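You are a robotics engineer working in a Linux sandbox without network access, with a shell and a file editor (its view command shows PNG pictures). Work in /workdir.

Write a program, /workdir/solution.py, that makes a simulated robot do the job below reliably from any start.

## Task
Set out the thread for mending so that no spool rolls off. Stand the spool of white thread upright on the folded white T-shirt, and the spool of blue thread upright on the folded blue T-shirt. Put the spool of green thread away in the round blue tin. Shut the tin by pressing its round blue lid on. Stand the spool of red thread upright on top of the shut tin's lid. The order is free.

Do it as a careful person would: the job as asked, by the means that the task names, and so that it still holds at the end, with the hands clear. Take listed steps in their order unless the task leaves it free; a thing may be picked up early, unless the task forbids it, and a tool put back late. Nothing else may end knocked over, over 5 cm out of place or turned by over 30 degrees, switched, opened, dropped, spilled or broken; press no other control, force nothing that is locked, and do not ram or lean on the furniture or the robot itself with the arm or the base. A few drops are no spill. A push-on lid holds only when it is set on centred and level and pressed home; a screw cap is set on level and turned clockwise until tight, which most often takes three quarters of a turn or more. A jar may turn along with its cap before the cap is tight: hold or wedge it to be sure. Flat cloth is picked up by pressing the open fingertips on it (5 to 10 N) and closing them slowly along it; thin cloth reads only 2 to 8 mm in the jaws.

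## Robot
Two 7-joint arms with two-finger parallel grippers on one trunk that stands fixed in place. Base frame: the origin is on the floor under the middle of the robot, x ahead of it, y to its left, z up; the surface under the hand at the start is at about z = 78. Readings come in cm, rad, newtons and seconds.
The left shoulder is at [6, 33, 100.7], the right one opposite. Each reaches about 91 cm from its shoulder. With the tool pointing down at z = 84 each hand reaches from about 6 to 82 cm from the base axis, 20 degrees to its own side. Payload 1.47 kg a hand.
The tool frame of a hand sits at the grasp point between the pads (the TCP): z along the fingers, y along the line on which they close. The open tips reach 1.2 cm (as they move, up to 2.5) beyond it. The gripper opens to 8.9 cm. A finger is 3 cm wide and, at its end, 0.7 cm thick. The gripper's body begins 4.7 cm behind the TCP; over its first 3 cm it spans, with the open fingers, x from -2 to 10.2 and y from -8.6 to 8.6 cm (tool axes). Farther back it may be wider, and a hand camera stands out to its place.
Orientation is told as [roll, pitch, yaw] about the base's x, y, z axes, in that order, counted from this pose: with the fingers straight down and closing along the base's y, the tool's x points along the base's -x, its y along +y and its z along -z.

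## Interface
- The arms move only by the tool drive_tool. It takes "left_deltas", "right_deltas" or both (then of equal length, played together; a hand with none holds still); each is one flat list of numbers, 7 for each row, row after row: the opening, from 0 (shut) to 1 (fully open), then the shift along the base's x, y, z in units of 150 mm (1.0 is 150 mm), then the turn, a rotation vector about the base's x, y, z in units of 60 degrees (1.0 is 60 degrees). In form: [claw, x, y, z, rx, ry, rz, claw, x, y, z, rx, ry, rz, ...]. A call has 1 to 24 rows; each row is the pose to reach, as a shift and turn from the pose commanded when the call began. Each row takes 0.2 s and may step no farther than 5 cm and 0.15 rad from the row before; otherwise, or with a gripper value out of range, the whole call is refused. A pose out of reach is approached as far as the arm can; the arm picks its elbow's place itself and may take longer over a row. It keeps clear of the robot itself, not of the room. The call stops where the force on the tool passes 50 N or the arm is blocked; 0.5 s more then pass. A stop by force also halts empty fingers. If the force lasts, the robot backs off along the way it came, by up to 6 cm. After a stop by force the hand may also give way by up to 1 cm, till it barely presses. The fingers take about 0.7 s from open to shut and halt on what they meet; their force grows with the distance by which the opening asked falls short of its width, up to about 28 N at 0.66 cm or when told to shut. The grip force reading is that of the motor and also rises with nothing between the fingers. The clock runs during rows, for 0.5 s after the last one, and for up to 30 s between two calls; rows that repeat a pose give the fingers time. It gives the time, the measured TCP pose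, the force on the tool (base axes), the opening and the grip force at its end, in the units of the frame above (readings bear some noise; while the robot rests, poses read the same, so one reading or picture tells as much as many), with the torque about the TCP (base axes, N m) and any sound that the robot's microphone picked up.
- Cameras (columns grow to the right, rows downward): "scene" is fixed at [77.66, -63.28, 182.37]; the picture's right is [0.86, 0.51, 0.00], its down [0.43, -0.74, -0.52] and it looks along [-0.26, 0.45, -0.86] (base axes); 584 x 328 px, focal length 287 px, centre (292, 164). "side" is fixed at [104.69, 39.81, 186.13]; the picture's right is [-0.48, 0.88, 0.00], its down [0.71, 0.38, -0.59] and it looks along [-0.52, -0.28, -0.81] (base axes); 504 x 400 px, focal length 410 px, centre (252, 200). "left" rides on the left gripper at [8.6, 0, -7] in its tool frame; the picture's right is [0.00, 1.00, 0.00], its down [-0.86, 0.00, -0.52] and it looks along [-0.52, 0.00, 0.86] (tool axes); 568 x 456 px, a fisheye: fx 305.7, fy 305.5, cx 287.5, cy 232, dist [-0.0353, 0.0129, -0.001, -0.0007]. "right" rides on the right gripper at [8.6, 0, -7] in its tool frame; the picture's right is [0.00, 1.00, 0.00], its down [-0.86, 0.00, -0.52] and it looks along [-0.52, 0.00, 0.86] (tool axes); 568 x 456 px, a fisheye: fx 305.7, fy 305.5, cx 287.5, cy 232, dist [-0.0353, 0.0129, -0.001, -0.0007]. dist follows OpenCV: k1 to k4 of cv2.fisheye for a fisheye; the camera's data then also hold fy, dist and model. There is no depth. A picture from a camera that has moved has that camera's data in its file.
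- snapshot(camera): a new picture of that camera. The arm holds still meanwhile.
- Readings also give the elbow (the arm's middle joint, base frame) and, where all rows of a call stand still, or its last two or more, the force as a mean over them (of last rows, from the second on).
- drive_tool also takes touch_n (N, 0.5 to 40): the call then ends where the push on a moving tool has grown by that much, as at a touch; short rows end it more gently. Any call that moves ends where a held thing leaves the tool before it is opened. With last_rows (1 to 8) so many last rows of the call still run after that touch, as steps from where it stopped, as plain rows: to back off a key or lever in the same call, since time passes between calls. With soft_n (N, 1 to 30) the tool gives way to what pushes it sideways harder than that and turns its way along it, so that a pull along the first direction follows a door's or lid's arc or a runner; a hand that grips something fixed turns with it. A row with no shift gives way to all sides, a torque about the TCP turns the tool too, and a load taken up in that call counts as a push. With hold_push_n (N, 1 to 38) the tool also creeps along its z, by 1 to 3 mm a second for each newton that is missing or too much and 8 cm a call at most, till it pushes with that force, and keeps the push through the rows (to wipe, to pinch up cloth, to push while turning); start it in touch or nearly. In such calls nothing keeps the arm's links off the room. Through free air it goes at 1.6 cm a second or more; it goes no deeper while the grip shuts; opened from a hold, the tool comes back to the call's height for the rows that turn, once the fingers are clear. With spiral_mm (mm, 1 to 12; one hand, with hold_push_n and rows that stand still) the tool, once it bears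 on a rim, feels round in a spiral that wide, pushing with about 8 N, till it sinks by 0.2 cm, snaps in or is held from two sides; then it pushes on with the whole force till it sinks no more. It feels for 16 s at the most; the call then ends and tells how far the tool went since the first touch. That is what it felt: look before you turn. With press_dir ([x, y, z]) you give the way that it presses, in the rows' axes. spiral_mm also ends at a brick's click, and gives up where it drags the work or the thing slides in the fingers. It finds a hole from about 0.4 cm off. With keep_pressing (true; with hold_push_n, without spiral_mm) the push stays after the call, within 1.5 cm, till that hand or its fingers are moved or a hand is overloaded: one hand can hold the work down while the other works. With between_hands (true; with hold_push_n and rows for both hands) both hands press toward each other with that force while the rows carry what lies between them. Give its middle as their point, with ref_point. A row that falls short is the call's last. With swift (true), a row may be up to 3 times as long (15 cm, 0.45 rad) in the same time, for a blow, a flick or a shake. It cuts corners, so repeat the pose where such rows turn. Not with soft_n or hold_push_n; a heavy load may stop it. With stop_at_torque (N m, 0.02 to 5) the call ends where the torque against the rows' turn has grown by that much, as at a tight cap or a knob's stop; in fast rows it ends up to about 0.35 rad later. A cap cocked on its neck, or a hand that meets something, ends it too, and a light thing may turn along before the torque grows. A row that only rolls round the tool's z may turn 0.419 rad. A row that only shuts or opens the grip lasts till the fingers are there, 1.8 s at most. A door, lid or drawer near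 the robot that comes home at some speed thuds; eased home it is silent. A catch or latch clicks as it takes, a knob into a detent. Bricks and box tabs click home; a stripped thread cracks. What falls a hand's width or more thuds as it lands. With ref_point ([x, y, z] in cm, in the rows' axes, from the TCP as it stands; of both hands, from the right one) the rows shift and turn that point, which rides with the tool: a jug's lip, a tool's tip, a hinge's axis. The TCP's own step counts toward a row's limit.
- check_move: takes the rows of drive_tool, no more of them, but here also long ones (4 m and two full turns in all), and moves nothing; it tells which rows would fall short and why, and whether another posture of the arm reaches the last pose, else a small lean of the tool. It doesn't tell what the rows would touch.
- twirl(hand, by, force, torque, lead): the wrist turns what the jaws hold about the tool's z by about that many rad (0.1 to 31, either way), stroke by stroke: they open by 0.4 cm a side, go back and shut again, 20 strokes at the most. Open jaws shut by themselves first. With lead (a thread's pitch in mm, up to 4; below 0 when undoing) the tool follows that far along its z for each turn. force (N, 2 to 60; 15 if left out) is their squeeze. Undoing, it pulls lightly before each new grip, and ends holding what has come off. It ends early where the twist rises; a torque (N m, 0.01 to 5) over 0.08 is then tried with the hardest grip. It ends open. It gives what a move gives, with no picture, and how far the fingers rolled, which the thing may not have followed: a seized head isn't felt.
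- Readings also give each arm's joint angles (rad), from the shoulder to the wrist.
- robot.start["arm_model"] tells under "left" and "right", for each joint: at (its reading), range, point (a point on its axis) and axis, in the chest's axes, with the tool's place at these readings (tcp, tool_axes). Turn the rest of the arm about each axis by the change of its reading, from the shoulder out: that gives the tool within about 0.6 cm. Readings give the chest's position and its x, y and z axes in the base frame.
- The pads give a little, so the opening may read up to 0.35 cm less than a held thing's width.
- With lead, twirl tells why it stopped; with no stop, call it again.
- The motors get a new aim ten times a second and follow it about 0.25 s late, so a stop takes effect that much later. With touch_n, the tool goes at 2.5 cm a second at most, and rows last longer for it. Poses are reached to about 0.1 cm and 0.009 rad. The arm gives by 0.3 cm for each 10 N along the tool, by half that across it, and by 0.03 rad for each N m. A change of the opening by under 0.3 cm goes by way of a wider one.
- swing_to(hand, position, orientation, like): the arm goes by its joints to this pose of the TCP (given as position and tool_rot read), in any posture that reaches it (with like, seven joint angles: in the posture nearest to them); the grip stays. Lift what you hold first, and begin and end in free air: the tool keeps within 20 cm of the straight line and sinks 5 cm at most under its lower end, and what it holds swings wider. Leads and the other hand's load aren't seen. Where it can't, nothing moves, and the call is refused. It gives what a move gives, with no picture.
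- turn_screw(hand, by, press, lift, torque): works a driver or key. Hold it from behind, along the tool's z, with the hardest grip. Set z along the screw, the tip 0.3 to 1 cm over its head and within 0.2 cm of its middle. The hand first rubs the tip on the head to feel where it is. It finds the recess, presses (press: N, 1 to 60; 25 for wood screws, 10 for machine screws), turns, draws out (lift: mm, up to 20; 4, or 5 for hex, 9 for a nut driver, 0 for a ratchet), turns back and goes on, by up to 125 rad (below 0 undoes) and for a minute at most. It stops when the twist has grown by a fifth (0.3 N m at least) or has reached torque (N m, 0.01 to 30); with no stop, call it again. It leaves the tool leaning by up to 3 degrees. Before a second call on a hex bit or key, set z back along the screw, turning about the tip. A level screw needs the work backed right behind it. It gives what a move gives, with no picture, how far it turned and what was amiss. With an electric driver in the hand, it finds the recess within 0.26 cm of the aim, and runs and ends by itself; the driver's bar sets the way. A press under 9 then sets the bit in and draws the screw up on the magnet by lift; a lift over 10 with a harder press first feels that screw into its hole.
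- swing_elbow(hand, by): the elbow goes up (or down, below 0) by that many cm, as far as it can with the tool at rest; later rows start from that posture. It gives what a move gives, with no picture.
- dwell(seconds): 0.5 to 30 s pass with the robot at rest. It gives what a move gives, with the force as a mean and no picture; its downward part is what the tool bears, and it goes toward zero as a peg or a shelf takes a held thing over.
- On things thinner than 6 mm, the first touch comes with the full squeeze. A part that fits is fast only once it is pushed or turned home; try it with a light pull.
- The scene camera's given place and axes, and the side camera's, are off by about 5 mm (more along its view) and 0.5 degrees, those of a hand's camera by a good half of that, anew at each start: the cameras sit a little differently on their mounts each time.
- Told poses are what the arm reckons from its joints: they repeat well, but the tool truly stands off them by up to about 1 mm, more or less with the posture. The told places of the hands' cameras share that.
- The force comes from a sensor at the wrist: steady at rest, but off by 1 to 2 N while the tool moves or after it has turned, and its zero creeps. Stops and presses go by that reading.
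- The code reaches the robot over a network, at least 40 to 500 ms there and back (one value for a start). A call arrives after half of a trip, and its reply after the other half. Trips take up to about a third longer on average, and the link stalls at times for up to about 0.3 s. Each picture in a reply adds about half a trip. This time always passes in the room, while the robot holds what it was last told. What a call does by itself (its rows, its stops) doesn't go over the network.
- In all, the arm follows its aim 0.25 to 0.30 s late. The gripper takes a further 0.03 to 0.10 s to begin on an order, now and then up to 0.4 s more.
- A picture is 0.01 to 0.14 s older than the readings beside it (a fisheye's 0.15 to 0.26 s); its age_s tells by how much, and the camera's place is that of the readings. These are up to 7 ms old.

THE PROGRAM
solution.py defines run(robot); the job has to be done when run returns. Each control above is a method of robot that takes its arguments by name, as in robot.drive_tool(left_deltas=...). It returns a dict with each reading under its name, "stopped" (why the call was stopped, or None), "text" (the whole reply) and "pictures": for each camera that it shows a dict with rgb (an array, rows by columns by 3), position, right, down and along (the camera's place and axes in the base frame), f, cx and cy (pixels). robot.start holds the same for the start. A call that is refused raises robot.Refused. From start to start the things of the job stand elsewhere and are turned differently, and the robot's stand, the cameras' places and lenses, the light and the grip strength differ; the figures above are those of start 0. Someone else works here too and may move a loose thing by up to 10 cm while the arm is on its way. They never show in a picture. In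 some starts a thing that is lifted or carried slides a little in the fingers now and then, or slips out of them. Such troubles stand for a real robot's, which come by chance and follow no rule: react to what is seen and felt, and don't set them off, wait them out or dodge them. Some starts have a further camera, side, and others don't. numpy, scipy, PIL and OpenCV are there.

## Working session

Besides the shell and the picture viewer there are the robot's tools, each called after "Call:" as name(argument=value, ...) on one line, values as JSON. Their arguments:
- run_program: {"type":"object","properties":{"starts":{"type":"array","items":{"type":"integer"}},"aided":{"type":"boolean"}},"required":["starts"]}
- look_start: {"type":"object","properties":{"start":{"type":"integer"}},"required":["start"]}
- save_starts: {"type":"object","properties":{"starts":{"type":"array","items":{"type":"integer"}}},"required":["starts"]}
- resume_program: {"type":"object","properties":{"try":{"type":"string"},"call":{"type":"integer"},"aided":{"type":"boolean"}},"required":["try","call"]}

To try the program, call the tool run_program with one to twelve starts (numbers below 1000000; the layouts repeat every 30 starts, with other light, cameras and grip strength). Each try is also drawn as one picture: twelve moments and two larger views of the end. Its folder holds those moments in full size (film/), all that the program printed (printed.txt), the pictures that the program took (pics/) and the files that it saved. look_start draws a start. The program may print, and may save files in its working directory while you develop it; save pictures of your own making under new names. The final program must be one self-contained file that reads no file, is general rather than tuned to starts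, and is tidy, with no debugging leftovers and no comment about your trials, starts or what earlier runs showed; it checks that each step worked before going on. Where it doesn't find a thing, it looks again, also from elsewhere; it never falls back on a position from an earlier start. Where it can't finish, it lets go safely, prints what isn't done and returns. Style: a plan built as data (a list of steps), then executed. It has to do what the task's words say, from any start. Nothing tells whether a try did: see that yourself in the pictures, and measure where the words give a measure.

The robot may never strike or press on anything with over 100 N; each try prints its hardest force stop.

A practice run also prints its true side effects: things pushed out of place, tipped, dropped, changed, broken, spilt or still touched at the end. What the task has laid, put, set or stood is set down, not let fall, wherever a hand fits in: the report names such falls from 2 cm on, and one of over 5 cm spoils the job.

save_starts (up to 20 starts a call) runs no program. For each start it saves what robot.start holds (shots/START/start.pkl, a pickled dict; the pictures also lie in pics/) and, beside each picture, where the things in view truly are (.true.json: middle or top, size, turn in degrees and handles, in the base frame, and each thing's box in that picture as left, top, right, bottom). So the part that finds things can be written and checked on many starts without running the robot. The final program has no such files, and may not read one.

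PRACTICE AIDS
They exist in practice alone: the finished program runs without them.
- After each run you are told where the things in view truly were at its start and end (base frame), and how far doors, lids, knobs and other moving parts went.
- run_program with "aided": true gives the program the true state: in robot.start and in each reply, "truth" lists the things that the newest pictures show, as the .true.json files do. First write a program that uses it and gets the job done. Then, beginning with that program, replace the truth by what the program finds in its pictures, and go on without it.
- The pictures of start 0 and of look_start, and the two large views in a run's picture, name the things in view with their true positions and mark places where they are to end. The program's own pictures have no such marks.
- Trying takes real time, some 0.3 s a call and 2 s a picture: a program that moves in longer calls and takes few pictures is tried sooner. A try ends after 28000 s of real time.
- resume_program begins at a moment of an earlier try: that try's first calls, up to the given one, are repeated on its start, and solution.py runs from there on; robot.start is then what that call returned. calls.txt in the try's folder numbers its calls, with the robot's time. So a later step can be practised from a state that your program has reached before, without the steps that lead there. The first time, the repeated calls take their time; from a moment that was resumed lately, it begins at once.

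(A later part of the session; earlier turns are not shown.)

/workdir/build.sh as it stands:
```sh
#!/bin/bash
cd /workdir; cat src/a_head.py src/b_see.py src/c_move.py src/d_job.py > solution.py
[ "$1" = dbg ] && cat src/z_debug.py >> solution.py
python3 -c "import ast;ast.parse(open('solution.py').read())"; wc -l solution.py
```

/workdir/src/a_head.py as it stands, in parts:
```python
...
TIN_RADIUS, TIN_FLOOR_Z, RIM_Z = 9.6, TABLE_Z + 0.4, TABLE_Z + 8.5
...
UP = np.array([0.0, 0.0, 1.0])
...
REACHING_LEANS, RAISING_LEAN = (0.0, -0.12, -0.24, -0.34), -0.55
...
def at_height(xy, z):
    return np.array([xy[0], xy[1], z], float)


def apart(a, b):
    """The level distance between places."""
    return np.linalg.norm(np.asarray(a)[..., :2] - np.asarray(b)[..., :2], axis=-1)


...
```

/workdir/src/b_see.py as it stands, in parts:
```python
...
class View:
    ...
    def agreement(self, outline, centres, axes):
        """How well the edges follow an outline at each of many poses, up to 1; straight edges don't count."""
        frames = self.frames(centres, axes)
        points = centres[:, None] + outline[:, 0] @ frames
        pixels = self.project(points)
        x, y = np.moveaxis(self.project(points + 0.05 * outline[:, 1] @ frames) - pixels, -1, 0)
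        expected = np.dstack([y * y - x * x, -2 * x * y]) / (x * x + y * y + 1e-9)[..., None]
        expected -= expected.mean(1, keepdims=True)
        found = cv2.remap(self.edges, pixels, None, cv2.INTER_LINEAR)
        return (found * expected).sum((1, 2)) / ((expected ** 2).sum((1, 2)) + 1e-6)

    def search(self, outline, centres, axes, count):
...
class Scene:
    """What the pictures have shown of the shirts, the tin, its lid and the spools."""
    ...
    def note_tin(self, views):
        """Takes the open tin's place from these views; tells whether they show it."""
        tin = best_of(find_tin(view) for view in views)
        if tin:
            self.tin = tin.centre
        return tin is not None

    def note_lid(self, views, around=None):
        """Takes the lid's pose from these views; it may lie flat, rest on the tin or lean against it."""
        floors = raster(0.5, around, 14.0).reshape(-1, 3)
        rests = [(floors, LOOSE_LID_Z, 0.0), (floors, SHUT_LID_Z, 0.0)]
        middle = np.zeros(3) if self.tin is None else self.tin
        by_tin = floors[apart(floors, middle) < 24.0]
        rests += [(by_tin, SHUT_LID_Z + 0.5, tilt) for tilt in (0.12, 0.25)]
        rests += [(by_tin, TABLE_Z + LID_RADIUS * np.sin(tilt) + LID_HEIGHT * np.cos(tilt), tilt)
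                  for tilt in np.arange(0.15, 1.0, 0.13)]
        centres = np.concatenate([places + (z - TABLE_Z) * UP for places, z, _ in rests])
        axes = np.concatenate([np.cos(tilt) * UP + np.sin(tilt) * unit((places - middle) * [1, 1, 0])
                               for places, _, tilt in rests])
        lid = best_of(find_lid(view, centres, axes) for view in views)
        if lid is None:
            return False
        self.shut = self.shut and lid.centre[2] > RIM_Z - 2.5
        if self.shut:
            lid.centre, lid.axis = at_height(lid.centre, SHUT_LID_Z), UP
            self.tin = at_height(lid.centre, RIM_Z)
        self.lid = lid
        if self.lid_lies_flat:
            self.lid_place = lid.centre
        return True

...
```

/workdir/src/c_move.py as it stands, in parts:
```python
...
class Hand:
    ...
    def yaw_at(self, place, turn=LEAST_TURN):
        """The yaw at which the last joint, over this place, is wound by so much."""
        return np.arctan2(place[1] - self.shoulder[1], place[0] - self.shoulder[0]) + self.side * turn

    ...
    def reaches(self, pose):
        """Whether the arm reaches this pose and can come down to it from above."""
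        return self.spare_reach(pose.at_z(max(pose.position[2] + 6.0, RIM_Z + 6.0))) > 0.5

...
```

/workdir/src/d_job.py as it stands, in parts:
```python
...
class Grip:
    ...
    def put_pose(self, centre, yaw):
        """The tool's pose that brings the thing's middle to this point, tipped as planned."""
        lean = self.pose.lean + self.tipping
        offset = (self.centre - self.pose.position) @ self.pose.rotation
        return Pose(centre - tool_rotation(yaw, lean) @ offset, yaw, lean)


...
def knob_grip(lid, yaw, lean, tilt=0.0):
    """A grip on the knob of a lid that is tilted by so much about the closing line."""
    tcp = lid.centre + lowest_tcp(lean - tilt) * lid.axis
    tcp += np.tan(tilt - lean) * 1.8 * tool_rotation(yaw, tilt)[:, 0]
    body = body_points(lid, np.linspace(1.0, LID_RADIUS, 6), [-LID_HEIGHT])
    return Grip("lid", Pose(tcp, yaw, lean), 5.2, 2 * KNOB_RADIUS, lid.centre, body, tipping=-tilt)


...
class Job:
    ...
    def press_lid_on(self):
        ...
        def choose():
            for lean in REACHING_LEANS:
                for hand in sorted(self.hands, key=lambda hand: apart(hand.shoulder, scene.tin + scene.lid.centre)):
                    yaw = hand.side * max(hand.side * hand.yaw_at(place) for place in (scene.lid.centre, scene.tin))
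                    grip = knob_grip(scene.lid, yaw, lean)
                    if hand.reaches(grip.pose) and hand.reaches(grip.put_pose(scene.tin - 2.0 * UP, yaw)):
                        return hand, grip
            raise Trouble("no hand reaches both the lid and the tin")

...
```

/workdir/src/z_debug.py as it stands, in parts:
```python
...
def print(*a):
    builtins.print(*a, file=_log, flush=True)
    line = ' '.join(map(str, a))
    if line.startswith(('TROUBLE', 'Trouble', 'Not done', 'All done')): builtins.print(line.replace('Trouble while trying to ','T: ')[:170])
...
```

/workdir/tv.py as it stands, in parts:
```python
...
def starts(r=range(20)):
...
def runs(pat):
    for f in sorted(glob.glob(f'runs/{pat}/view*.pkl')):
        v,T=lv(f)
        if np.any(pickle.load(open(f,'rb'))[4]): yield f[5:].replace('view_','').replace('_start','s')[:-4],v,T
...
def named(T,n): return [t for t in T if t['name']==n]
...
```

```bash
cd /workdir && cut -c1-230 runs/009_start0/log.txt
```

```text
    TRUE spool[43.3, 23.7, 80.1]/0 t-shirt[51.1, 48.1, 79.0]/0 spool[39.3, -11.3, 80.1]/0 t-shirt[49.6, -39.3, 79.0]/0 spool[38.8, 7.6, 80.1]/0 tin[56.0, 12.5, 82.2]/0 spool[38.1, -2.4, 80.1]/0 lid[56.0, -9.5, 79.7]/0
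  #1 l t1.4 n3 [36.04, 24.02, 113.01] [-0.002, 0.003, 0.101] F [0.1, 0.0, 0.0] w 8.88 q2,7 -0.744 -2.265 
  #2 r t3.1 n5 [35.95, -24.03, 112.96] [0.003, 0.0, -0.1] F [0.0, 0.0, 0.1] w 8.88 q2,7 -0.588 -2.513 
  #3 snapshot {'camera': 'left'}
  #4 snapshot {'camera': 'right'}
note_shirts 0.3s [array([51., 47.]), array([ 49., -39.])]
note_tin 0.5s [55.52 11.96 86.5 ]
note_lid 1.4s [53.72 -6.67 86.98][-0.05 -0.79  0.62]1.02
note_spools 0.6s green[38.7   7.54 80.15]0.81 red[38.07 -2.47 80.15]0.82 blue[ 39.38 -11.27  80.15]0.84 white[43.35 23.78 80.15]0.82 unnamed 
choose_move 0.5s ('left', array([43.35, 23.78, 80.95]), np.float64(1.96), 0.0, 6.0, np.True_, array([51., 47., 80.]), True)
  #5 r t10.2 n8 [30.02, -43.99, 110.02] [0.0, -0.002, -0.805] F [0.6, 0.3, -0.7] w 8.88 q2,7 -0.894 -2.255 
  #6 l t14.3 n16 [43.32, 23.86, 89.62] [0.002, -0.003, 1.715] F [0.4, 0.1, 1.0] w 6.0 q2,7 -0.26 -1.0 
  #7 snapshot {'camera': 'left'}
note_spools 0.1s white[43.34 23.78 80.15]0.85 unnamed 
  #8 l t17.6 n10 [43.33, 23.71, 85.62] [0.002, -0.003, 1.714] F [-0.1, -0.2, 0.1] w 6.0 q2,7 -0.152 -1.058 
  #9 snapshot {'camera': 'left'}
note_spools 0.1s white[43.35 23.72 80.15]0.84 unnamed 
  #10 l t21.1 n11 [43.32, 23.74, 80.88] [-0.002, 0.003, 1.721] F [-0.1, -0.1, -0.1] w 6.0 q2,7 0.016 -1.199 
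  #11 l t22.8 n2 [43.34, 23.73, 80.94] [-0.002, 0.003, 1.721] F [-0.2, 0.0, -0.1] w 2.71 q2,7 0.012 -1.196 
    TRUE spool[43.4, 23.7, 80.2]/0
  #12 l t24.9 n5 [43.41, 23.77, 84.81] [-0.002, 0.005, 1.721] F [-0.2, 0.0, -0.3] w 2.71 q2,7 -0.136 -1.063 
    TRUE spool[43.5, 23.8, 84.0]/0
  #13 l t29.3 n18 [50.94, 46.92, 85.91] [0.0, -0.002, 0.953] F [-0.1, 0.2, -0.5] w 2.71 q2,7 0.283 -2.731 
    TRUE spool[50.9, 46.9, 85.1]/1
  #14 l t32.9 n17 [50.99, 47.04, 82.91] [0.0, -0.002, 0.953] F [-0.2, 0.0, 0.2] w 2.71 q2,7 0.356 -2.793 ['stopped in row 14 (left hand): the force on the tool changed by as much as was asked; the commanded pose now l']
    TRUE spool[51.0, 47.0, 82.1]/0
  #15 l t34.3 n2 [51.01, 47.05, 82.93] [0.0, -0.002, 0.953] F [0.1, 0.0, -0.1] w 5.16 q2,7 0.356 -2.793 
    TRUE spool[51.0, 47.1, 82.2]/0
  #16 l t36.1 n5 [50.96, 47.05, 85.97] [0.0, -0.002, 0.953] F [-0.1, 0.4, -0.1] w 5.16 q2,7 0.276 -2.723 
  #17 l t37.9 n5 [51.04, 46.91, 91.43] [0.002, 0.004, 0.951] F [0.2, 0.1, -0.2] w 5.16 q2,7 0.136 -2.601 
  #18 snapshot {'camera': 'left'}
note_spools 0.7s white[50.95 46.88 82.15]0.60 unnamed 
  #19 l t40.8 n5 [51.05, 46.97, 97.01] [0.0, 0.004, 0.951] F [-0.1, 0.0, -0.1] w 5.16 q2,7 0.019 -2.506 
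  #20 l t43.6 n10 [36.01, 23.99, 113.04] [-0.002, -0.002, 0.1] F [0.4, 0.3, -0.4] w 8.88 q2,7 -0.618 -2.454 
  #21 r t45.9 n8 [36.0, -24.0, 112.97] [-0.002, 0.002, -0.105] F [0.1, -0.2, -0.1] w 8.88 q2,7 -0.581 -2.512 
  #22 snapshot {'camera': 'left'}
  #23 snapshot {'camera': 'right'}
note_shirts 0.3s [array([51., 47.]), array([ 49., -39.])]
note_tin 0.5s [55.41 12.6  86.5 ]
note_lid 1.4s [53.52 -6.45 86.94][-0.06 -0.79  0.61]0.96
note_spools 0.5s red[37.88 -2.46 80.15]0.81 blue[ 39.28 -11.26  80.15]0.85 green[38.41  7.51 80.15]0.81 unnamed 
choose_move 0.5s ('right', array([ 39.28, -11.26,  80.95]), np.float64(0.65), 0.0, 6.0, np.True_, array([ 49., -39.,  80.]), True)
  #24 l t52.4 n8 [29.97, 44.0, 109.96] [0.0, 0.0, 0.8] F [0.1, -0.1, 0.0] w 8.88 q2,7 -0.944 -2.185 
  #25 r t55.9 n13 [39.27, -11.27, 89.45] [0.0, -0.005, -0.079] F [0.4, -0.1, -0.2] w 6.0 q2,7 -0.155 -2.421 
  #26 snapshot {'camera': 'right'}
note_spools 0.1s red[38.1  -2.44 80.15]0.87 blue[ 39.26 -11.32  80.15]0.84 unnamed 
  #27 r t59.1 n9 [39.24, -11.31, 85.59] [-0.004, 0.0, -0.071] F [0.2, 0.2, -0.1] w 6.0 q2,7 -0.072 -2.459 
  #28 snapshot {'camera': 'right'}
note_spools 0.1s red[38.1  -2.44 80.15]0.83 blue[ 39.26 -11.3   80.15]0.85 unnamed 
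  #29 r t62.8 n11 [39.31, -11.33, 80.94] [0.004, 0.005, -0.071] F [-0.4, 0.1, 0.4] w 6.0 q2,7 0.051 -2.527 
  #30 r t64.4 n2 [39.31, -11.33, 80.94] [0.004, 0.005, -0.071] F [-0.2, 0.0, 0.0] w 2.76 q2,7 0.051 -2.527 
    TRUE spool[39.3, -11.3, 80.2]/0
  #31 r t66.7 n6 [39.29, -11.35, 86.25] [0.004, 0.005, -0.071] F [0.1, 0.2, -0.2] w 2.81 q2,7 -0.086 -2.47 
    TRUE spool[39.3, -11.4, 85.5]/0
  #32 r t71.9 n22 [49.0, -39.04, 85.87] [-0.004, -0.007, -0.782] F [0.3, 0.5, -0.2] w 2.81 q2,7 0.049 -2.522 
    TRUE spool[49.0, -39.0, 85.1]/1
  #33 r t75.5 n17 [48.99, -38.97, 82.9] [0.0, 0.002, -0.791] F [-0.5, 0.0, 0.5] w 2.81 q2,7 0.141 -2.601 ['stopped in row 14 (right hand): the force on the tool changed by as much as was asked; the commanded pose now ']
    TRUE spool[49.0, -39.0, 82.2]/0
  #34 r t76.8 n2 [48.99, -38.97, 82.91] [0.0, 0.002, -0.791] F [0.0, 0.1, -0.1] w 5.16 q2,7 0.14 -2.601 
  #35 r t78.6 n5 [49.02, -38.95, 85.93] [0.0, 0.002, -0.791] F [-0.2, 0.1, -0.3] w 5.16 q2,7 0.054 -2.529 
  #36 r t80.4 n5 [48.94, -38.99, 91.45] [0.0, 0.002, -0.791] F [-0.1, 0.1, -0.1] w 5.16 q2,7 -0.075 -2.442 
  #37 snapshot {'camera': 'right'}
note_spools 0.1s blue[ 48.85 -39.02  82.15]0.87 unnamed 
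  #38 r t82.6 n5 [48.99, -39.01, 96.99] [0.0, 0.002, -0.791] F [-0.2, 0.0, 0.2] w 5.16 q2,7 -0.154 -2.402 
  #39 r t85.0 n8 [36.0, -23.96, 113.0] [0.002, 0.0, -0.099] F [-0.3, -0.3, 0.5] w 8.88 q2,7 -0.574 -2.536 
  #40 l t87.4 n8 [35.97, 23.98, 112.98] [-0.002, -0.004, 0.098] F [-0.2, 0.2, -0.4] w 8.88 q2,7 -0.62 -2.454 
  #41 snapshot {'camera': 'left'}
  #42 snapshot {'camera': 'right'}
note_shirts 0.3s [array([51., 47.]), array([ 49., -39.])]
note_tin 0.5s [55.54 12.05 86.5 ]
note_lid 1.5s [53.92 -6.77 86.79][-0.03 -0.78  0.62]1.00
note_spools 0.6s red[38.07 -2.42 80.15]0.83 blue[ 48.92 -39.1   82.15]0.78 green[38.73  7.61 80.15]0.81 unnamed 
choose_move 0.7s ('left', array([38.73,  7.61, 80.95]), np.float64(0.65), 0.0, 6.0, np.True_, array([55.54, 12.05, 78.4 ]), True)
  #43 r t94.3 n8 [29.92, -43.98, 110.05] [0.0, 0.0, -0.798] F [-0.2, 0.3, 0.2] w 8.88 q2,7 -0.88 -2.286 
  #44 l t98.3 n15 [38.73, 7.63, 89.5] [0.007, 0.002, -0.01] F [-0.2, 0.4, -0.5] w 5.96 q2,7 -0.094 -2.443 
  #45 snapshot {'camera': 'left'}
note_spools 0.2s red[37.92 -2.39 80.15]0.82 green[38.69  7.65 80.15]0.83 unnamed 
  #46 l t101.5 n9 [38.73, 7.67, 85.51] [-0.005, 0.005, -0.011] F [-0.1, -0.3, -0.1] w 5.96 q2,7 -0.016 -2.494 
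  #47 snapshot {'camera': 'left'}
note_spools 0.1s red[37.95 -2.37 80.15]0.80 green[38.68  7.57 80.15]0.79 unnamed 
  #48 l t105.1 n11 [38.63, 7.6, 80.97] [0.0, -0.002, -0.011] F [-0.1, 0.1, 0.2] w 5.96 q2,7 0.099 -2.545 
  #49 l t106.7 n2 [38.66, 7.55, 80.96] [0.0, -0.002, -0.011] F [0.1, 0.3, 0.0] w 2.68 q2,7 0.101 -2.546 
    TRUE spool[38.8, 7.5, 80.2]/0
  #50 l t109.2 n7 [38.63, 7.62, 87.69] [-0.002, -0.003, -0.011] F [0.0, 0.2, -0.1] w 2.68 q2,7 -0.066 -2.459 
    TRUE spool[38.8, 7.6, 86.9]/0
  #51 l t113.0 n15 [55.59, 12.0, 92.43] [0.0, 0.0, 0.253] F [0.2, 0.0, 0.1] w 2.68 q2,7 0.316 -2.63 
    TRUE spool[55.7, 12.1, 91.7]/0
  #52 snapshot {'camera': 'left'}
note_tin 0.4s [55.89 12.52 86.5 ]
  #53 l t118.1 n17 [55.87, 12.49, 84.88] [0.0, 0.0, 0.253] F [-0.1, 0.0, -0.3] w 2.68 q2,7 0.431 -2.705 
    TRUE spool[56.0, 12.5, 84.1]/0
  #54 l t122.3 n20 [55.91, 12.53, 81.32] [0.0, 0.0, 0.262] F [0.3, 0.1, 0.5] w 2.68 q2,7 0.494 -2.724 ['stopped in row 17 (left hand): the force on the tool changed by as much as was asked; the commanded pose now l']
    TRUE spool[56.1, 12.6, 80.6]/0
  #55 l t123.7 n2 [55.9, 12.53, 81.32] [0.0, 0.0, 0.262] F [0.1, 0.1, 0.1] w 5.16 q2,7 0.494 -2.724 
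    TRUE spool[56.1, 12.6, 80.5]/0
  #56 l t125.5 n5 [55.86, 12.53, 84.3] [0.0, 0.0, 0.262] F [0.1, 0.2, -0.2] w 5.16 q2,7 0.435 -2.693 
  #57 l t127.3 n5 [55.9, 12.49, 89.92] [0.0, -0.002, 0.262] F [0.0, 0.0, 0.0] w 5.16 q2,7 0.347 -2.642 
  #58 snapshot {'camera': 'left'}
note_spools 0.1s green[56.01 12.54 80.55]0.87 unnamed 
  #59 l t129.8 n6 [55.89, 12.49, 96.97] [0.0, 0.0, 0.262] F [0.0, 0.0, -0.1] w 5.16 q2,7 0.278 -2.613 
  #60 l t132.5 n9 [36.0, 24.08, 112.92] [0.006, 0.0, 0.099] F [-0.1, -0.1, -0.2] w 8.88 q2,7 -0.613 -2.459 
  #61 r t134.8 n8 [36.03, -24.02, 112.97] [0.002, 0.004, -0.099] F [-0.5, -0.2, 0.4] w 8.88 q2,7 -0.574 -2.539 
  #62 snapshot {'camera': 'left'}
  #63 snapshot {'camera': 'right'}
note_shirts 0.3s [array([51., 47.]), array([ 49., -39.])]
note_tin 0.5s [55.51 11.94 86.5 ]
note_lid 1.4s [53.73 -9.36 86.49][-0.1  -0.73  0.67]1.14
note_spools 0.5s red[38.05 -2.44 80.15]0.82 blue[ 48.9  -39.01  82.15]0.78 green[56.36 12.43 80.55]0.74 unnamed 
Traceback (most recent call last):
  File "solution.py", line 1415, in run
    _run(spy)
    ~~~~^^^^^
  File "solution.py", line 1332, in run
    if step.action(job, step):
       ~~~~~~~~~~~^^^^^^^^^^^
  File "solution.py", line 1296, in shut_tin
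    scene.shut = self.press_lid_on() if scene.lid_lies_flat else self.lay_lid_flat()
                                                                 ~~~~~~~~~~~~~~~~~^^
  File "solution.py", line 1222, in lay_lid_flat
    hand, tare = self.take_lid(choose)
                 ~~~~~~~~~~~~~^^^^^^^^
  File "solution.py", line 1179, in take_lid
    hand, grip = choose()
                 ~~~~~~^^
  File "solution.py", line 1215, in choose
    if LEAST_TURN <= turn <= MOST_TURN and hand.reaches(Pose(scene.lid_place + 4.0 * UP, 0.0)):
                                                             ~~~~~~~~~~~~~~~~^~~~~~~~~~
TypeError: unsupported operand type(s) for +: 'NoneType' and 'float'
```

```bash
cd /workdir && grep -v '^  #' runs/009_start1/log.txt | cut -c1-230 | head -70
```

```text
    TRUE spool[33.5, 17.9, 80.1]/0 t-shirt[46.5, 41.0, 79.0]/0 spool[36.1, -10.6, 80.1]/0 t-shirt[46.0, -38.0, 79.0]/0 spool[36.1, 0.7, 80.1]/0 tin[51.0, 12.5, 82.2]/0 spool[37.2, -17.5, 80.1]/0 lid[51.0, -9.5, 79.7]/0
note_shirts 0.3s [array([47., 40.]), array([ 46., -38.])]
note_tin 0.5s [51.27 12.52 86.5 ]
note_lid 1.5s [45.97 -9.81 86.61][-0.17 -0.77  0.61]1.29
note_spools 0.6s blue[ 36.4  -10.28  80.15]0.86 green[36.22  0.83 80.15]0.79 white[33.82 18.15 80.15]0.83 red[ 37.35 -17.35  80.15]0.88 unnamed 
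choose_move 0.6s ('left', array([33.82, 18.15, 80.95]), np.float64(2.35), 0.0, 6.0, np.True_, array([47., 40., 80.]), True)
note_spools 0.1s white[33.57 17.88 80.15]0.86 unnamed 
note_spools 0.1s white[33.57 17.85 80.15]0.87 unnamed 
    TRUE spool[33.6, 17.9, 80.2]/0
    TRUE spool[33.5, 18.0, 84.0]/0
    TRUE spool[45.7, 38.6, 82.3]/10 t-shirt[46.5, 41.2, 79.0]/0
    TRUE spool[45.5, 38.2, 82.2]/0
note_spools 0.6s white[45.06 37.59 82.15]0.59 unnamed 
note_shirts 0.3s [array([47., 41.]), array([ 46., -38.])]
note_tin 0.5s [51.17 12.6  86.5 ]
note_lid 1.5s [46.15 -9.95 86.38][-0.17 -0.78  0.61]1.23
note_spools 0.5s blue[ 36.36 -10.27  80.15]0.86 green[36.26  0.9  80.15]0.80 red[ 37.38 -17.35  80.15]0.90 unnamed 
choose_move 0.9s None
Trouble while trying to stand the blue spool on the blue shirt: no hand can take the blue spool where it is
note_shirts 0.3s [array([47., 41.]), array([ 46., -38.])]
note_tin 0.4s [50.96 12.51 86.5 ]
note_lid 1.1s [46.05 -9.82 86.5 ][-0.17 -0.78  0.61]1.24
note_spools 0.4s blue[ 36.36 -10.29  80.15]0.86 green[36.25  0.89 80.15]0.80 red[ 37.37 -17.36  80.15]0.90 unnamed 
choose_move 0.6s None
Trouble while trying to stand the blue spool on the blue shirt: no hand can take the blue spool where it is
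note_shirts 0.3s [array([47., 41.]), array([ 46., -38.])]
note_tin 0.5s [50.93 12.5  86.5 ]
note_lid 1.2s [46.09 -9.89 86.45][-0.18 -0.77  0.61]1.24
note_spools 0.4s blue[ 36.36 -10.26  80.15]0.86 green[36.26  0.89 80.15]0.80 red[ 37.37 -17.36  80.15]0.90 unnamed 
choose_move 0.4s ('right', array([36.26,  0.89, 80.95]), np.float64(1.3), 0.0, 6.0, np.True_, array([50.93, 12.5 , 78.4 ]), True)
note_spools 0.2s blue[ 35.92 -10.51  80.15]0.79 green[36.01  0.79 80.15]0.84 unnamed 
note_spools 0.1s green[36.05  0.77 80.15]0.87 unnamed 
    TRUE spool[36.0, 0.6, 80.2]/0
    TRUE spool[36.0, 0.6, 86.9]/0
    TRUE spool[51.0, 12.4, 91.7]/0
note_tin 0.4s [50.92 12.6  86.5 ]
    TRUE spool[51.0, 12.5, 83.9]/0
    TRUE spool[50.9, 12.6, 80.6]/0
    TRUE spool[51.0, 12.6, 80.5]/0
note_spools 0.1s green[50.98 12.67 80.55]0.80 unnamed 
note_shirts 0.3s [array([47., 41.]), array([ 46., -38.])]
note_tin 0.5s [50.92 12.3  86.5 ]
note_lid 1.6s [46.   -9.7  86.56][-0.17 -0.78  0.61]1.30
note_spools 0.6s blue[ 36.37 -10.3   80.15]0.85 green[51.53 13.06 80.55]0.75 red[ 37.35 -17.37  80.15]0.88 unnamed 
Traceback (most recent call last):
  File "solution.py", line 1415, in run
    _run(spy)
    ~~~~^^^^^
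  File "solution.py", line 1332, in run
    if step.action(job, step):
       ~~~~~~~~~~~^^^^^^^^^^^
  File "solution.py", line 1296, in shut_tin
    scene.shut = self.press_lid_on() if scene.lid_lies_flat else self.lay_lid_flat()
                                                                 ~~~~~~~~~~~~~~~~~^^
  File "solution.py", line 1222, in lay_lid_flat
    hand, tare = self.take_lid(choose)
                 ~~~~~~~~~~~~~^^^^^^^^
  File "solution.py", line 1179, in take_lid
    hand, grip = choose()
                 ~~~~~~^^
  File "solution.py", line 1215, in choose
    if LEAST_TURN <= turn <= MOST_TURN and hand.reaches(Pose(scene.lid_place + 4.0 * UP, 0.0)):
                                                             ~~~~~~~~~~~~~~~~^~~~~~~~~~
TypeError: unsupported operand type(s) for +: 'NoneType' and 'float'
```

```bash
cd /workdir && sed -n 8,45p runs/009_start1/log.txt | cut -c1-250; cat tv.py
```

```text
note_lid 1.5s [45.97 -9.81 86.61][-0.17 -0.77  0.61]1.29
note_spools 0.6s blue[ 36.4  -10.28  80.15]0.86 green[36.22  0.83 80.15]0.79 white[33.82 18.15 80.15]0.83 red[ 37.35 -17.35  80.15]0.88 unnamed 
choose_move 0.6s ('left', array([33.82, 18.15, 80.95]), np.float64(2.35), 0.0, 6.0, np.True_, array([47., 40., 80.]), True)
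  #5 r t10.2 n8 [30.04, -44.01, 109.97] [0.0, -0.002, -0.801] F [0.3, 2.6, 0.5] w 8.88 q2,7 -0.897 -2.251 
  #6 l t14.7 n18 [33.78, 18.18, 89.74] [-0.002, 0.002, 1.864] F [-0.9, -0.2, 0.2] w 5.99 q2,7 -0.459 -0.681 
  #7 snapshot {'camera': 'left'}
note_spools 0.1s white[33.57 17.88 80.15]0.86 unnamed 
  #8 l t18.1 n10 [33.59, 17.85, 85.57] [0.0, -0.007, 1.864] F [0.0, -0.1, -0.1] w 5.99 q2,7 -0.358 -0.677 
  #9 snapshot {'camera': 'left'}
note_spools 0.1s white[33.57 17.85 80.15]0.87 unnamed 
  #10 l t21.7 n11 [33.6, 17.88, 80.93] [0.0, 0.0, 1.864] F [0.1, 0.1, 0.0] w 5.99 q2,7 -0.215 -0.702 
  #11 l t23.3 n2 [33.59, 17.88, 80.93] [0.0, 0.0, 1.864] F [0.1, 0.0, 0.0] w 2.72 q2,7 -0.215 -0.702 
    TRUE spool[33.6, 17.9, 80.2]/0
  #12 l t25.5 n5 [33.58, 17.93, 84.8] [0.0, 0.0, 1.864] F [-0.2, 0.0, -0.2] w 2.72 q2,7 -0.34 -0.688 
    TRUE spool[33.5, 18.0, 84.0]/0
  #13 l t29.9 n18 [47.0, 39.99, 85.98] [-0.002, 0.005, 0.821] F [0.5, -0.8, 1.3] w 2.77 q2,7 -0.023 -2.478 
    TRUE spool[45.7, 38.6, 82.3]/10 t-shirt[46.5, 41.2, 79.0]/0
  #14 l t31.1 n18 [46.99, 40.02, 86.0] [0.0, 0.003, 0.821] F [-0.5, 0.6, 0.9] w 2.77 q2,7 -0.023 -2.477 ['stopped in row 2 (left hand): the force on the tool changed by as much as was asked; the commanded pose now li']
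  #15 l t32.7 n2 [47.06, 39.94, 86.0] [0.0, 0.004, 0.812] F [-0.3, 0.0, 0.1] w 5.24 q2,7 -0.021 -2.485 
    TRUE spool[45.5, 38.2, 82.2]/0
  #16 l t34.5 n5 [47.04, 39.97, 88.99] [0.0, 0.003, 0.81] F [0.1, 0.0, 0.1] w 5.24 q2,7 -0.101 -2.428 
  #17 l t35.9 n3 [46.95, 40.02, 91.42] [0.005, 0.0, 0.82] F [-0.1, 0.0, 0.1] w 5.24 q2,7 -0.161 -2.375 
  #18 snapshot {'camera': 'left'}
note_spools 0.6s white[45.06 37.59 82.15]0.59 unnamed 
  #19 l t38.7 n5 [46.94, 39.97, 96.96] [-0.004, 0.002, 0.82] F [0.0, 0.3, -0.2] w 5.24 q2,7 -0.248 -2.34 
  #20 l t41.1 n8 [35.99, 24.0, 113.08] [-0.001, -0.005, 0.107] F [0.5, 0.3, 0.0] w 8.88 q2,7 -0.586 -2.512 
  #21 r t43.5 n8 [36.01, -23.96, 113.0] [0.002, -0.002, -0.096] F [0.1, 0.4, 0.2] w 8.88 q2,7 -0.586 -2.515 
  #22 snapshot {'camera': 'left'}
  #23 snapshot {'camera': 'right'}
note_shirts 0.3s [array([47., 41.]), array([ 46., -38.])]
note_tin 0.5s [51.17 12.6  86.5 ]
note_lid 1.5s [46.15 -9.95 86.38][-0.17 -0.78  0.61]1.23
note_spools 0.5s blue[ 36.36 -10.27  80.15]0.86 green[36.26  0.9  80.15]0.80 red[ 37.38 -17.35  80.15]0.90 unnamed 
choose_move 0.9s None
Trouble while trying to stand the blue spool on the blue shirt: no hand can take the blue spool where it is
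  #24 snapshot {'camera': 'left'}
  #25 snapshot {'camera': 'right'}
note_shirts 0.3s [array([47., 41.]), array([ 46., -38.])]
import pickle,json,glob,time,sys,os,numpy as np
exec(open('src/a_head.py').read()+open('src/b_see.py').read())
np.set_printoptions(precision=2,suppress=True,linewidth=200)
def lv(f):
    p,tcp,rot,w,e,T=pickle.load(open(f,'rb'))
    T=(T['things'] if isinstance(T,dict) else T) or []
    return View(p,tcp,rot,w,e),T
def starts(r=range(20)):
    for s in r:
        st=pickle.load(open(f'shots/{s}/start.pkl','rb')); th={}
        for f in glob.glob(f'shots/{s}/pics/*.true.json'):
            for t in json.load(open(f))['things']: th[(t['name'],tuple(t['centre']))]=t
        for h in('left','right'):
            a=(st['pictures'][h],np.array(st[h+'_position']),Rotation.from_euler('xyz',st[h+'_tool_rot']).as_matrix()@TOOL_DOWN,st[h+'_width'])
            c=f'shots/{s}/mount_{h}.npy'
            if not os.path.exists(c): np.save(c,find_mount_error([View(*a)]))
            yield f'shot{s}{h[0]}',View(*a,np.load(c)),list(th.values())
def runs(pat):
    for f in sorted(glob.glob(f'runs/{pat}/view*.pkl')):
        v,T=lv(f)
        if np.any(pickle.load(open(f,'rb'))[4]): yield f[5:].replace('view_','').replace('_start','s')[:-4],v,T
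def support_fn(T):
    def f(P):
        xy=np.asarray(P)[...,:2]; z=np.full(xy.shape[:-1],78.0)
        for t in T:
            if 'shirt' in t['name']:
                d=xy-t['centre'][:2]; a=np.radians(t['yaw']); u=d@np.array([[np.cos(a),-np.sin(a)],[np.sin(a),np.cos(a)]])
                z=np.where((np.abs(u)<np.array(t['size'][:2])/2).all(-1),80,z)
        for t in sorted(T,key=lambda t:t['name']=='lid'):
            r=np.linalg.norm(xy-np.array(t['centre'][:2]),axis=-1)
            if t['name']=='sewing tin': z=np.where(r<9.6,78.4,z)
            if t['name']=='lid': z=np.where(r<9.8,t['centre'][2]+0.1,z)
        return z
    return f
def named(T,n): return [t for t in T if t['name']==n]
def crop(v,c,r=4.5,size=200,text=''):
    im=np.clip(v.rgb,0,255).astype(np.uint8)
    u=v.project(np.array([c],float))[0]; k=min(199,max(8,int(r/np.linalg.norm(v.origin-c)*305)))
    x,y=int(np.clip(u[0],0,567)),int(np.clip(u[1],0,455)); im=np.pad(im,((200,200),(200,200),(0,0)))
    o=cv2.resize(im[y+200-k:y+200+k,x+200-k:x+200+k,::-1],(size,size),interpolation=cv2.INTER_CUBIC)
    for i,l in enumerate(text.split('\n')): cv2.putText(o,l,(2,12+12*i),0,0.4,(0,255,255),1)
    return o
def tile(ims,out,cols=8):
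    while len(ims)%cols: ims.append(ims[0]*0)
    cv2.imwrite(out,np.vstack([np.hstack(ims[i:i+cols]) for i in range(0,len(ims),cols)]))
```

```bash
cd /workdir && python3 - <<'E'
import re
p='src/b_see.py'; s=open(p).read()
s=s.replace("""        return (found * expected).sum((1, 2)) / ((expected ** 2).sum((1, 2)) + 1e-6)
""","""        return (found * expected).sum((1, 2)) / np.maximum((expected ** 2).sum((1, 2)), 0.75 * len(outline))
""")
open(p,'w').write(s)
E
cat > ts6.py <<'E'
exec(open('tv.py').read())
import itertools
src = starts() if sys.argv[1]=='shots' else runs(sys.argv[1])
for name,v,T in src:
    L=named(T,'lid'); Ti=named(T,'sewing tin')
    sc=Scene(); 
    t0=time.time()
    ok=sc.note_tin([v]); tin=sc.tin
    if Ti and not ok: sc.tin=at_height(Ti[0]['centre'],RIM_Z)
    okl=sc.note_lid([v])
    print(name,'tcp',v.tcp,'tin',ok and (tin-Ti[0]['centre'])[:2] if Ti else ok,'lid',(okl and (sc.lid.centre-L[0]['centre'],sc.lid.axis,round(float(sc.lid.score),2))) if L else ('nolid',okl and (sc.lid.centre,sc.lid.score)),'%.1f'%(time.time()-t0))
E
python3 ts6.py shots 2>&1 | cut -c1-170
```

```text
shot0l tcp [ 32.97  21.03 117.51] tin [-0.23  0.31] lid (array([-0.29,  0.  , -0.05]), array([0., 0., 1.]), 0.71) 1.2
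shot0r tcp [ 37.06 -12.68 117.84] tin [-0.46 -0.58] lid (array([-0.26, -0.19, -0.05]), array([0., 0., 1.]), 0.86) 1.3
shot1l tcp [ 33.51  20.25 115.49] tin [-0.2   0.34] lid (array([-0.21,  0.26, -0.05]), array([0., 0., 1.]), 0.78) 1.3
shot1r tcp [ 36.94 -12.94 112.47] tin [ 0.09 -0.3 ] lid (array([ 0.16, -0.02, -0.05]), array([0., 0., 1.]), 0.88) 1.4
shot2l tcp [ 36.06  15.1  118.09] tin [-0.98  0.2 ] lid (array([-0.52,  0.  , -0.05]), array([0., 0., 1.]), 0.82) 1.1
shot2r tcp [ 36.79 -13.37 117.27] tin [-0.75 -0.17] lid (array([-0.37, -0.14, -0.05]), array([0., 0., 1.]), 0.86) 1.1
shot3l tcp [ 40.59  22.25 108.12] tin [-0.54  0.29] lid (array([-0.42,  0.08, -0.05]), array([0., 0., 1.]), 0.72) 1.5
shot3r tcp [ 37.52 -11.25 117.66] tin [-0.67 -0.55] lid (array([ 0.03, -0.12, -0.05]), array([0., 0., 1.]), 0.86) 1.3
shot4l tcp [ 41.81  19.92 108.68] tin [-0.25 -0.09] lid (array([-0.03,  0.23, -0.05]), array([0., 0., 1.]), 0.83) 1.3
shot4r tcp [ 38.    -9.48 115.81] tin [-0.09  0.1 ] lid (array([ 0.1 , -0.13, -0.05]), array([0., 0., 1.]), 0.92) 0.9
shot5l tcp [ 34.56  18.34 117.52] tin [ 0.02 -0.14] lid (array([ 0.2 ,  0.1 , -0.05]), array([0., 0., 1.]), 0.81) 0.9
shot5r tcp [ 35.62 -16.26 118.59] tin [-0.77 -0.36] lid (array([-0.55, -0.25, -0.05]), array([0., 0., 1.]), 0.91) 0.7
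shot6l tcp [ 35.79  15.78 115.22] tin [-0.39 -0.58] lid (array([-0.35, -0.13, -0.05]), array([0., 0., 1.]), 0.57) 0.9
shot6r tcp [ 37.25 -12.09 107.89] tin False lid (array([-0.44, -0.15, -0.05]), array([0., 0., 1.]), 0.9) 1.0
shot7l tcp [ 41.13  21.25 108.22] tin [-0.61  0.02] lid (array([-0.38, -0.1 , -0.05]), array([0., 0., 1.]), 0.79) 1.3
shot7r tcp [ 36.86 -13.24 108.58] tin [-0.46 -0.55] lid (array([-0.19, -0.2 , -0.05]), array([0., 0., 1.]), 0.8) 1.2
shot8l tcp [ 36.09  15.22 108.3 ] tin [-0.29  0.22] lid (array([-0.06,  0.1 , -0.05]), array([0., 0., 1.]), 0.66) 1.3
shot8r tcp [ 37.16 -12.65 117.2 ] tin [-0.5  -0.26] lid (array([ 0.  , -0.06, -0.05]), array([0., 0., 1.]), 0.89) 1.1
shot9l tcp [ 36.28  14.85 115.65] tin [-0.29 -0.1 ] lid (array([ 0.27,  0.04, -0.05]), array([0., 0., 1.]), 0.81) 1.2
shot9r tcp [ 37.23 -12.04 114.9 ] tin [-0.82 -0.12] lid (array([-0.24, -0.02, -0.05]), array([0., 0., 1.]), 0.87) 1.1
shot10l tcp [ 36.23  14.85 109.73] tin [-0.25 -0.02] lid (array([-0.01,  0.07, -0.05]), array([0., 0., 1.]), 0.73) 1.2
shot10r tcp [ 36.45 -14.41 118.37] tin [-0.52 -0.32] lid (array([-0.23, -0.26, -0.05]), array([0., 0., 1.]), 0.88) 1.0
shot11l tcp [ 35.4   16.7  111.86] tin [-0.48 -0.58] lid (array([-0.31, -0.16, -0.05]), array([0., 0., 1.]), 0.76) 1.0
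shot11r tcp [ 37.49 -11.4  110.39] tin [-0.41 -0.23] lid (array([-0.12,  0.08, -0.05]), array([0., 0., 1.]), 0.93) 1.3
shot12l tcp [ 33.61  20.1  114.42] tin [-0.7   0.33] lid (array([-0.35,  0.03, -0.05]), array([0., 0., 1.]), 0.71) 1.0
shot12r tcp [ 36.85 -13.2  114.22] tin [-0.64 -0.54] lid (array([-0.27, -0.17, -0.05]), array([0., 0., 1.]), 0.9) 1.1
shot13l tcp [ 39.13  24.75 110.17] tin [-0.64  0.24] lid (array([-0.47,  0.1 , -0.05]), array([0., 0., 1.]), 0.75) 1.2
shot13r tcp [ 37.79 -10.36 109.45] tin [-0.5  -0.42] lid (array([-0.34, -0.1 , -0.05]), array([0., 0., 1.]), 0.91) 1.3
shot14l tcp [ 35.16  17.21 117.31] tin [-0.23 -0.41] lid (array([-0.01, -0.39, -0.05]), array([0., 0., 1.]), 0.79) 1.2
shot14r tcp [ 38.29  -8.08 108.63] tin [-0.54  0.  ] lid (array([-0.5 , -0.02, -0.05]), array([0., 0., 1.]), 0.89) 1.3
shot15l tcp [ 42.33  18.67 108.35] tin [-0.5   0.21] lid (array([-0.38,  0.41, -0.05]), array([0., 0., 1.]), 0.71) 1.1
shot15r tcp [ 36.96 -12.76 118.43] tin [-0.58 -0.24] lid (array([-0.25, -0.27, -0.05]), array([0., 0., 1.]), 0.87) 1.1
shot16l tcp [ 34.59  18.3  110.25] tin [-0.24  0.1 ] lid (array([-0.  ,  0.  , -0.05]), array([0., 0., 1.]), 0.7) 1.1
shot16r tcp [ 37.99  -9.48 108.97] tin [-0.58 -0.34] lid (array([-0.15,  0.04, -0.05]), array([0., 0., 1.]), 0.88) 1.3
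shot17l tcp [ 39.19  24.61 109.86] tin [-0.64  0.41] lid (array([-0.35,  0.07, -0.05]), array([0., 0., 1.]), 0.77) 1.1
shot17r tcp [ 36.84 -13.36 114.21] tin [-0.23 -0.21] lid (array([-0.01, -0.02, -0.05]), array([0., 0., 1.]), 0.86) 1.0
shot18l tcp [ 36.09  15.26 113.24] tin [-0.6   0.13] lid (array([-0.51,  0.27, -0.05]), array([0., 0., 1.]), 0.77) 1.3
shot18r tcp [ 37.76 -10.31 113.85] tin [-0.08 -0.03] lid (array([-0.17,  0.03, -0.05]), array([0., 0., 1.]), 0.9) 1.1
shot19l tcp [ 32.41  21.92 117.84] tin [-0.09 -0.39] lid (array([-0.09,  0.15, -0.05]), array([0., 0., 1.]), 0.72) 1.0
shot19r tcp [ 38.04  -9.   118.17] tin [-0.61 -0.26] lid (array([-0.27, -0.03, -0.05]), array([0., 0., 1.]), 0.84) 1.2
```

```bash
cd /workdir && python3 - <<'E'
p='src/b_see.py'; s=open(p).read()
s=s.replace("""        if self.lid_lies_flat:
            self.lid_place = lid.centre""","""        if self.lid_lies_flat or self.lid_place is None:
            self.lid_place = lid.centre""")
open(p,'w').write(s)
p='src/d_job.py'; s=open(p).read()
s=s.replace("""            for lean in REACHING_LEANS:
                for hand in sorted(self.hands, key=lambda hand: apart(hand.shoulder, scene.tin + scene.lid.centre)):
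                    yaw = hand.side * max(hand.side * hand.yaw_at(place) for place in (scene.lid.centre, scene.tin))
                    grip = knob_grip(scene.lid, yaw, lean)
                    if hand.reaches(grip.pose) and hand.reaches(grip.put_pose(scene.tin - 2.0 * UP, yaw)):
                        return hand, grip
""","""            places = scene.lid.centre, scene.tin
            hands = sorted(self.hands, key=lambda hand: apart(hand.shoulder, places).max())
            for lean, hand in product(REACHING_LEANS, hands):
                yaw = hand.side * max(hand.side * hand.yaw_at(place) for place in places)
                grip = knob_grip(scene.lid, yaw, lean)
                if hand.reaches(grip.pose) and hand.reaches(grip.put_pose(scene.tin - 2.0 * UP, yaw)):
                    return hand, grip
""")
open(p,'w').write(s)
E
./build.sh dbg
```

```text
1418 solution.py
```

Call:
run_program(starts=[0,1,2], aided=true)

```text
start 0: the program ran to its end; ended at 437 s after 211 calls; force stops 0; side effects: none; picture: runs/010_start0/film.png
truly, at the start (base frame, cm): thread spool middle [43.3, 23.7, 80.1], turned -167.0 degrees; folded t-shirt middle [51.1, 48.1, 79.0], turned -176.0 degrees; thread spool middle [39.3, -11.3, 80.1], turned -57.0 degrees; folded t-shirt middle [49.6, -39.3, 79.0], turned -178.0 degrees; thread spool middle [38.8, 7.6, 80.1], turned 83.0 degrees; sewing tin middle [56.0, 12.5, 82.2], turned -90.0 degrees; thread spool middle [38.1, -2.4, 80.1], turned 10.0 degrees; lid middle [56.0, -9.5, 79.7], turned -90.0 degrees
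truly, at the end (base frame, cm): thread spool middle [51.2, 46.9, 82.2], turned 150.0 degrees; folded t-shirt middle [51.1, 48.1, 79.0], turned -176.0 degrees; thread spool middle [48.9, -38.9, 82.2], turned 17.0 degrees; folded t-shirt middle [49.6, -39.3, 79.0], turned -178.0 degrees; thread spool middle [56.2, 12.5, 80.5], turned 99.0 degrees; sewing tin middle [56.2, 12.5, 82.2], turned -90.0 degrees; thread spool middle [60.1, 12.5, 89.1], turned 38.0 degrees; lid middle [56.2, 12.5, 86.8], turned -89.0 degrees
truly, parts that move: iron's heat dial turns from 0 (shut) to 270 (open) degrees: 0 at the start, 0 to 0 on the way, 0 at the end; iron's steam burst button slides from 0 (shut) to 3 (open) mm: -0 at the start, -0 to -0 on the way, -0 at the end; iron's spray button slides from 0 (shut) to 3 (open) mm: -0 at the start, -0 to -0 on the way, -0 at the end; iron's steam slider slides from 0 (shut) to 8 (open) mm: 0 at the start, 0 to 0 on the way, 0 at the end; iron's filler flap turns from 0 (shut) to 100 (open) degrees: -0 at the start, -0 to -0 on the way, -0 at the end
All done.

start 1: the program ran to its end; ended at 393 s after 195 calls; force stops 0; side effects: none; picture: runs/010_start1/film.png
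truly, at the start (base frame, cm): thread spool middle [33.5, 17.9, 80.1], turned 120.0 degrees; folded t-shirt middle [46.5, 41.0, 79.0], turned 0.0 degrees; thread spool middle [36.1, -10.6, 80.1], turned 12.0 degrees; folded t-shirt middle [46.0, -38.0, 79.0], turned 0.0 degrees; thread spool middle [36.1, 0.7, 80.1], turned -32.0 degrees; sewing tin middle [51.0, 12.5, 82.2], turned -90.0 degrees; thread spool middle [37.2, -17.5, 80.1], turned -165.0 degrees; lid middle [51.0, -9.5, 79.7], turned -90.0 degrees
truly, at the end (base frame, cm): thread spool middle [47.1, 41.0, 82.2], turned 159.0 degrees; folded t-shirt middle [46.5, 41.0, 79.0], turned 0.0 degrees; thread spool middle [46.0, -38.0, 82.2], turned -32.0 degrees; folded t-shirt middle [46.0, -38.0, 79.0], turned 0.0 degrees; thread spool middle [51.1, 12.0, 80.5], turned -10.0 degrees; sewing tin middle [51.0, 12.0, 82.2], turned -90.0 degrees; thread spool middle [54.8, 12.1, 89.1], turned -77.0 degrees; lid middle [51.0, 12.0, 86.8], turned -88.0 degrees
truly, parts that move: iron's heat dial turns from 0 (shut) to 270 (open) degrees: 0 at the start, 0 to 0 on the way, 0 at the end; iron's steam burst button slides from 0 (shut) to 3 (open) mm: -0 at the start, -0 to -0 on the way, -0 at the end; iron's spray button slides from 0 (shut) to 3 (open) mm: -0 at the start, -0 to -0 on the way, -0 at the end; iron's steam slider slides from 0 (shut) to 8 (open) mm: 0 at the start, 0 to 0 on the way, 0 at the end; iron's filler flap turns from 0 (shut) to 100 (open) degrees: -0 at the start, -0 to -0 on the way, -0 at the end
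T: press the lid on the tin: the left hand didn't arrive (stopped in row 7 (left hand): the held thing left the tool; the commanded pose is now the measured one)
T: press the lid on the tin: the left hand didn't arrive (it fell short)
All done.

start 2: the program ran to its end; ended at 494 s after 207 calls; force stops 0; side effects: none; picture: runs/010_start2/film.png
truly, at the start (base frame, cm): thread spool middle [43.1, 15.5, 80.1], turned -99.0 degrees; folded t-shirt middle [51.5, 41.0, 79.0], turned 0.0 degrees; thread spool middle [39.1, -12.5, 80.1], turned 146.0 degrees; folded t-shirt middle [51.1, -43.9, 79.0], turned -2.0 degrees; thread spool middle [42.2, 2.4, 80.1], turned -9.0 degrees; sewing tin middle [56.0, 12.5, 82.2], turned -90.0 degrees; thread spool middle [42.8, -22.3, 80.1], turned 21.0 degrees; lid middle [56.0, -9.5, 79.7], turned -90.0 degrees
truly, at the end (base frame, cm): thread spool middle [51.2, 40.1, 82.2], turned -64.0 degrees; folded t-shirt middle [51.5, 41.0, 79.0], turned 0.0 degrees; thread spool middle [50.0, -43.0, 82.2], turned 102.0 degrees; folded t-shirt middle [51.1, -43.9, 79.0], turned -2.0 degrees; thread spool middle [56.1, 12.3, 80.5], turned 9.0 degrees; sewing tin middle [56.2, 12.4, 82.2], turned -90.0 degrees; thread spool middle [52.3, 12.5, 89.1], turned 103.0 degrees; lid middle [56.2, 12.4, 86.8], turned -90.0 degrees
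truly, parts that move: iron's heat dial turns from 0 (shut) to 270 (open) degrees: 0 at the start, 0 to 0 on the way, 0 at the end; iron's steam burst button slides from 0 (shut) to 3 (open) mm: -0 at the start, -0 to -0 on the way, -0 at the end; iron's spray button slides from 0 (shut) to 3 (open) mm: -0 at the start, -0 to -0 on the way, -0 at the end; iron's filler flap turns from 0 (shut) to 100 (open) degrees: -0 at the start, -0 to -0 on the way, -0 at the end
T: stand the white spool on the white shirt: the white spool doesn't keep its place
T: stand the white spool on the white shirt: the white spool doesn't keep its place
All done.
```

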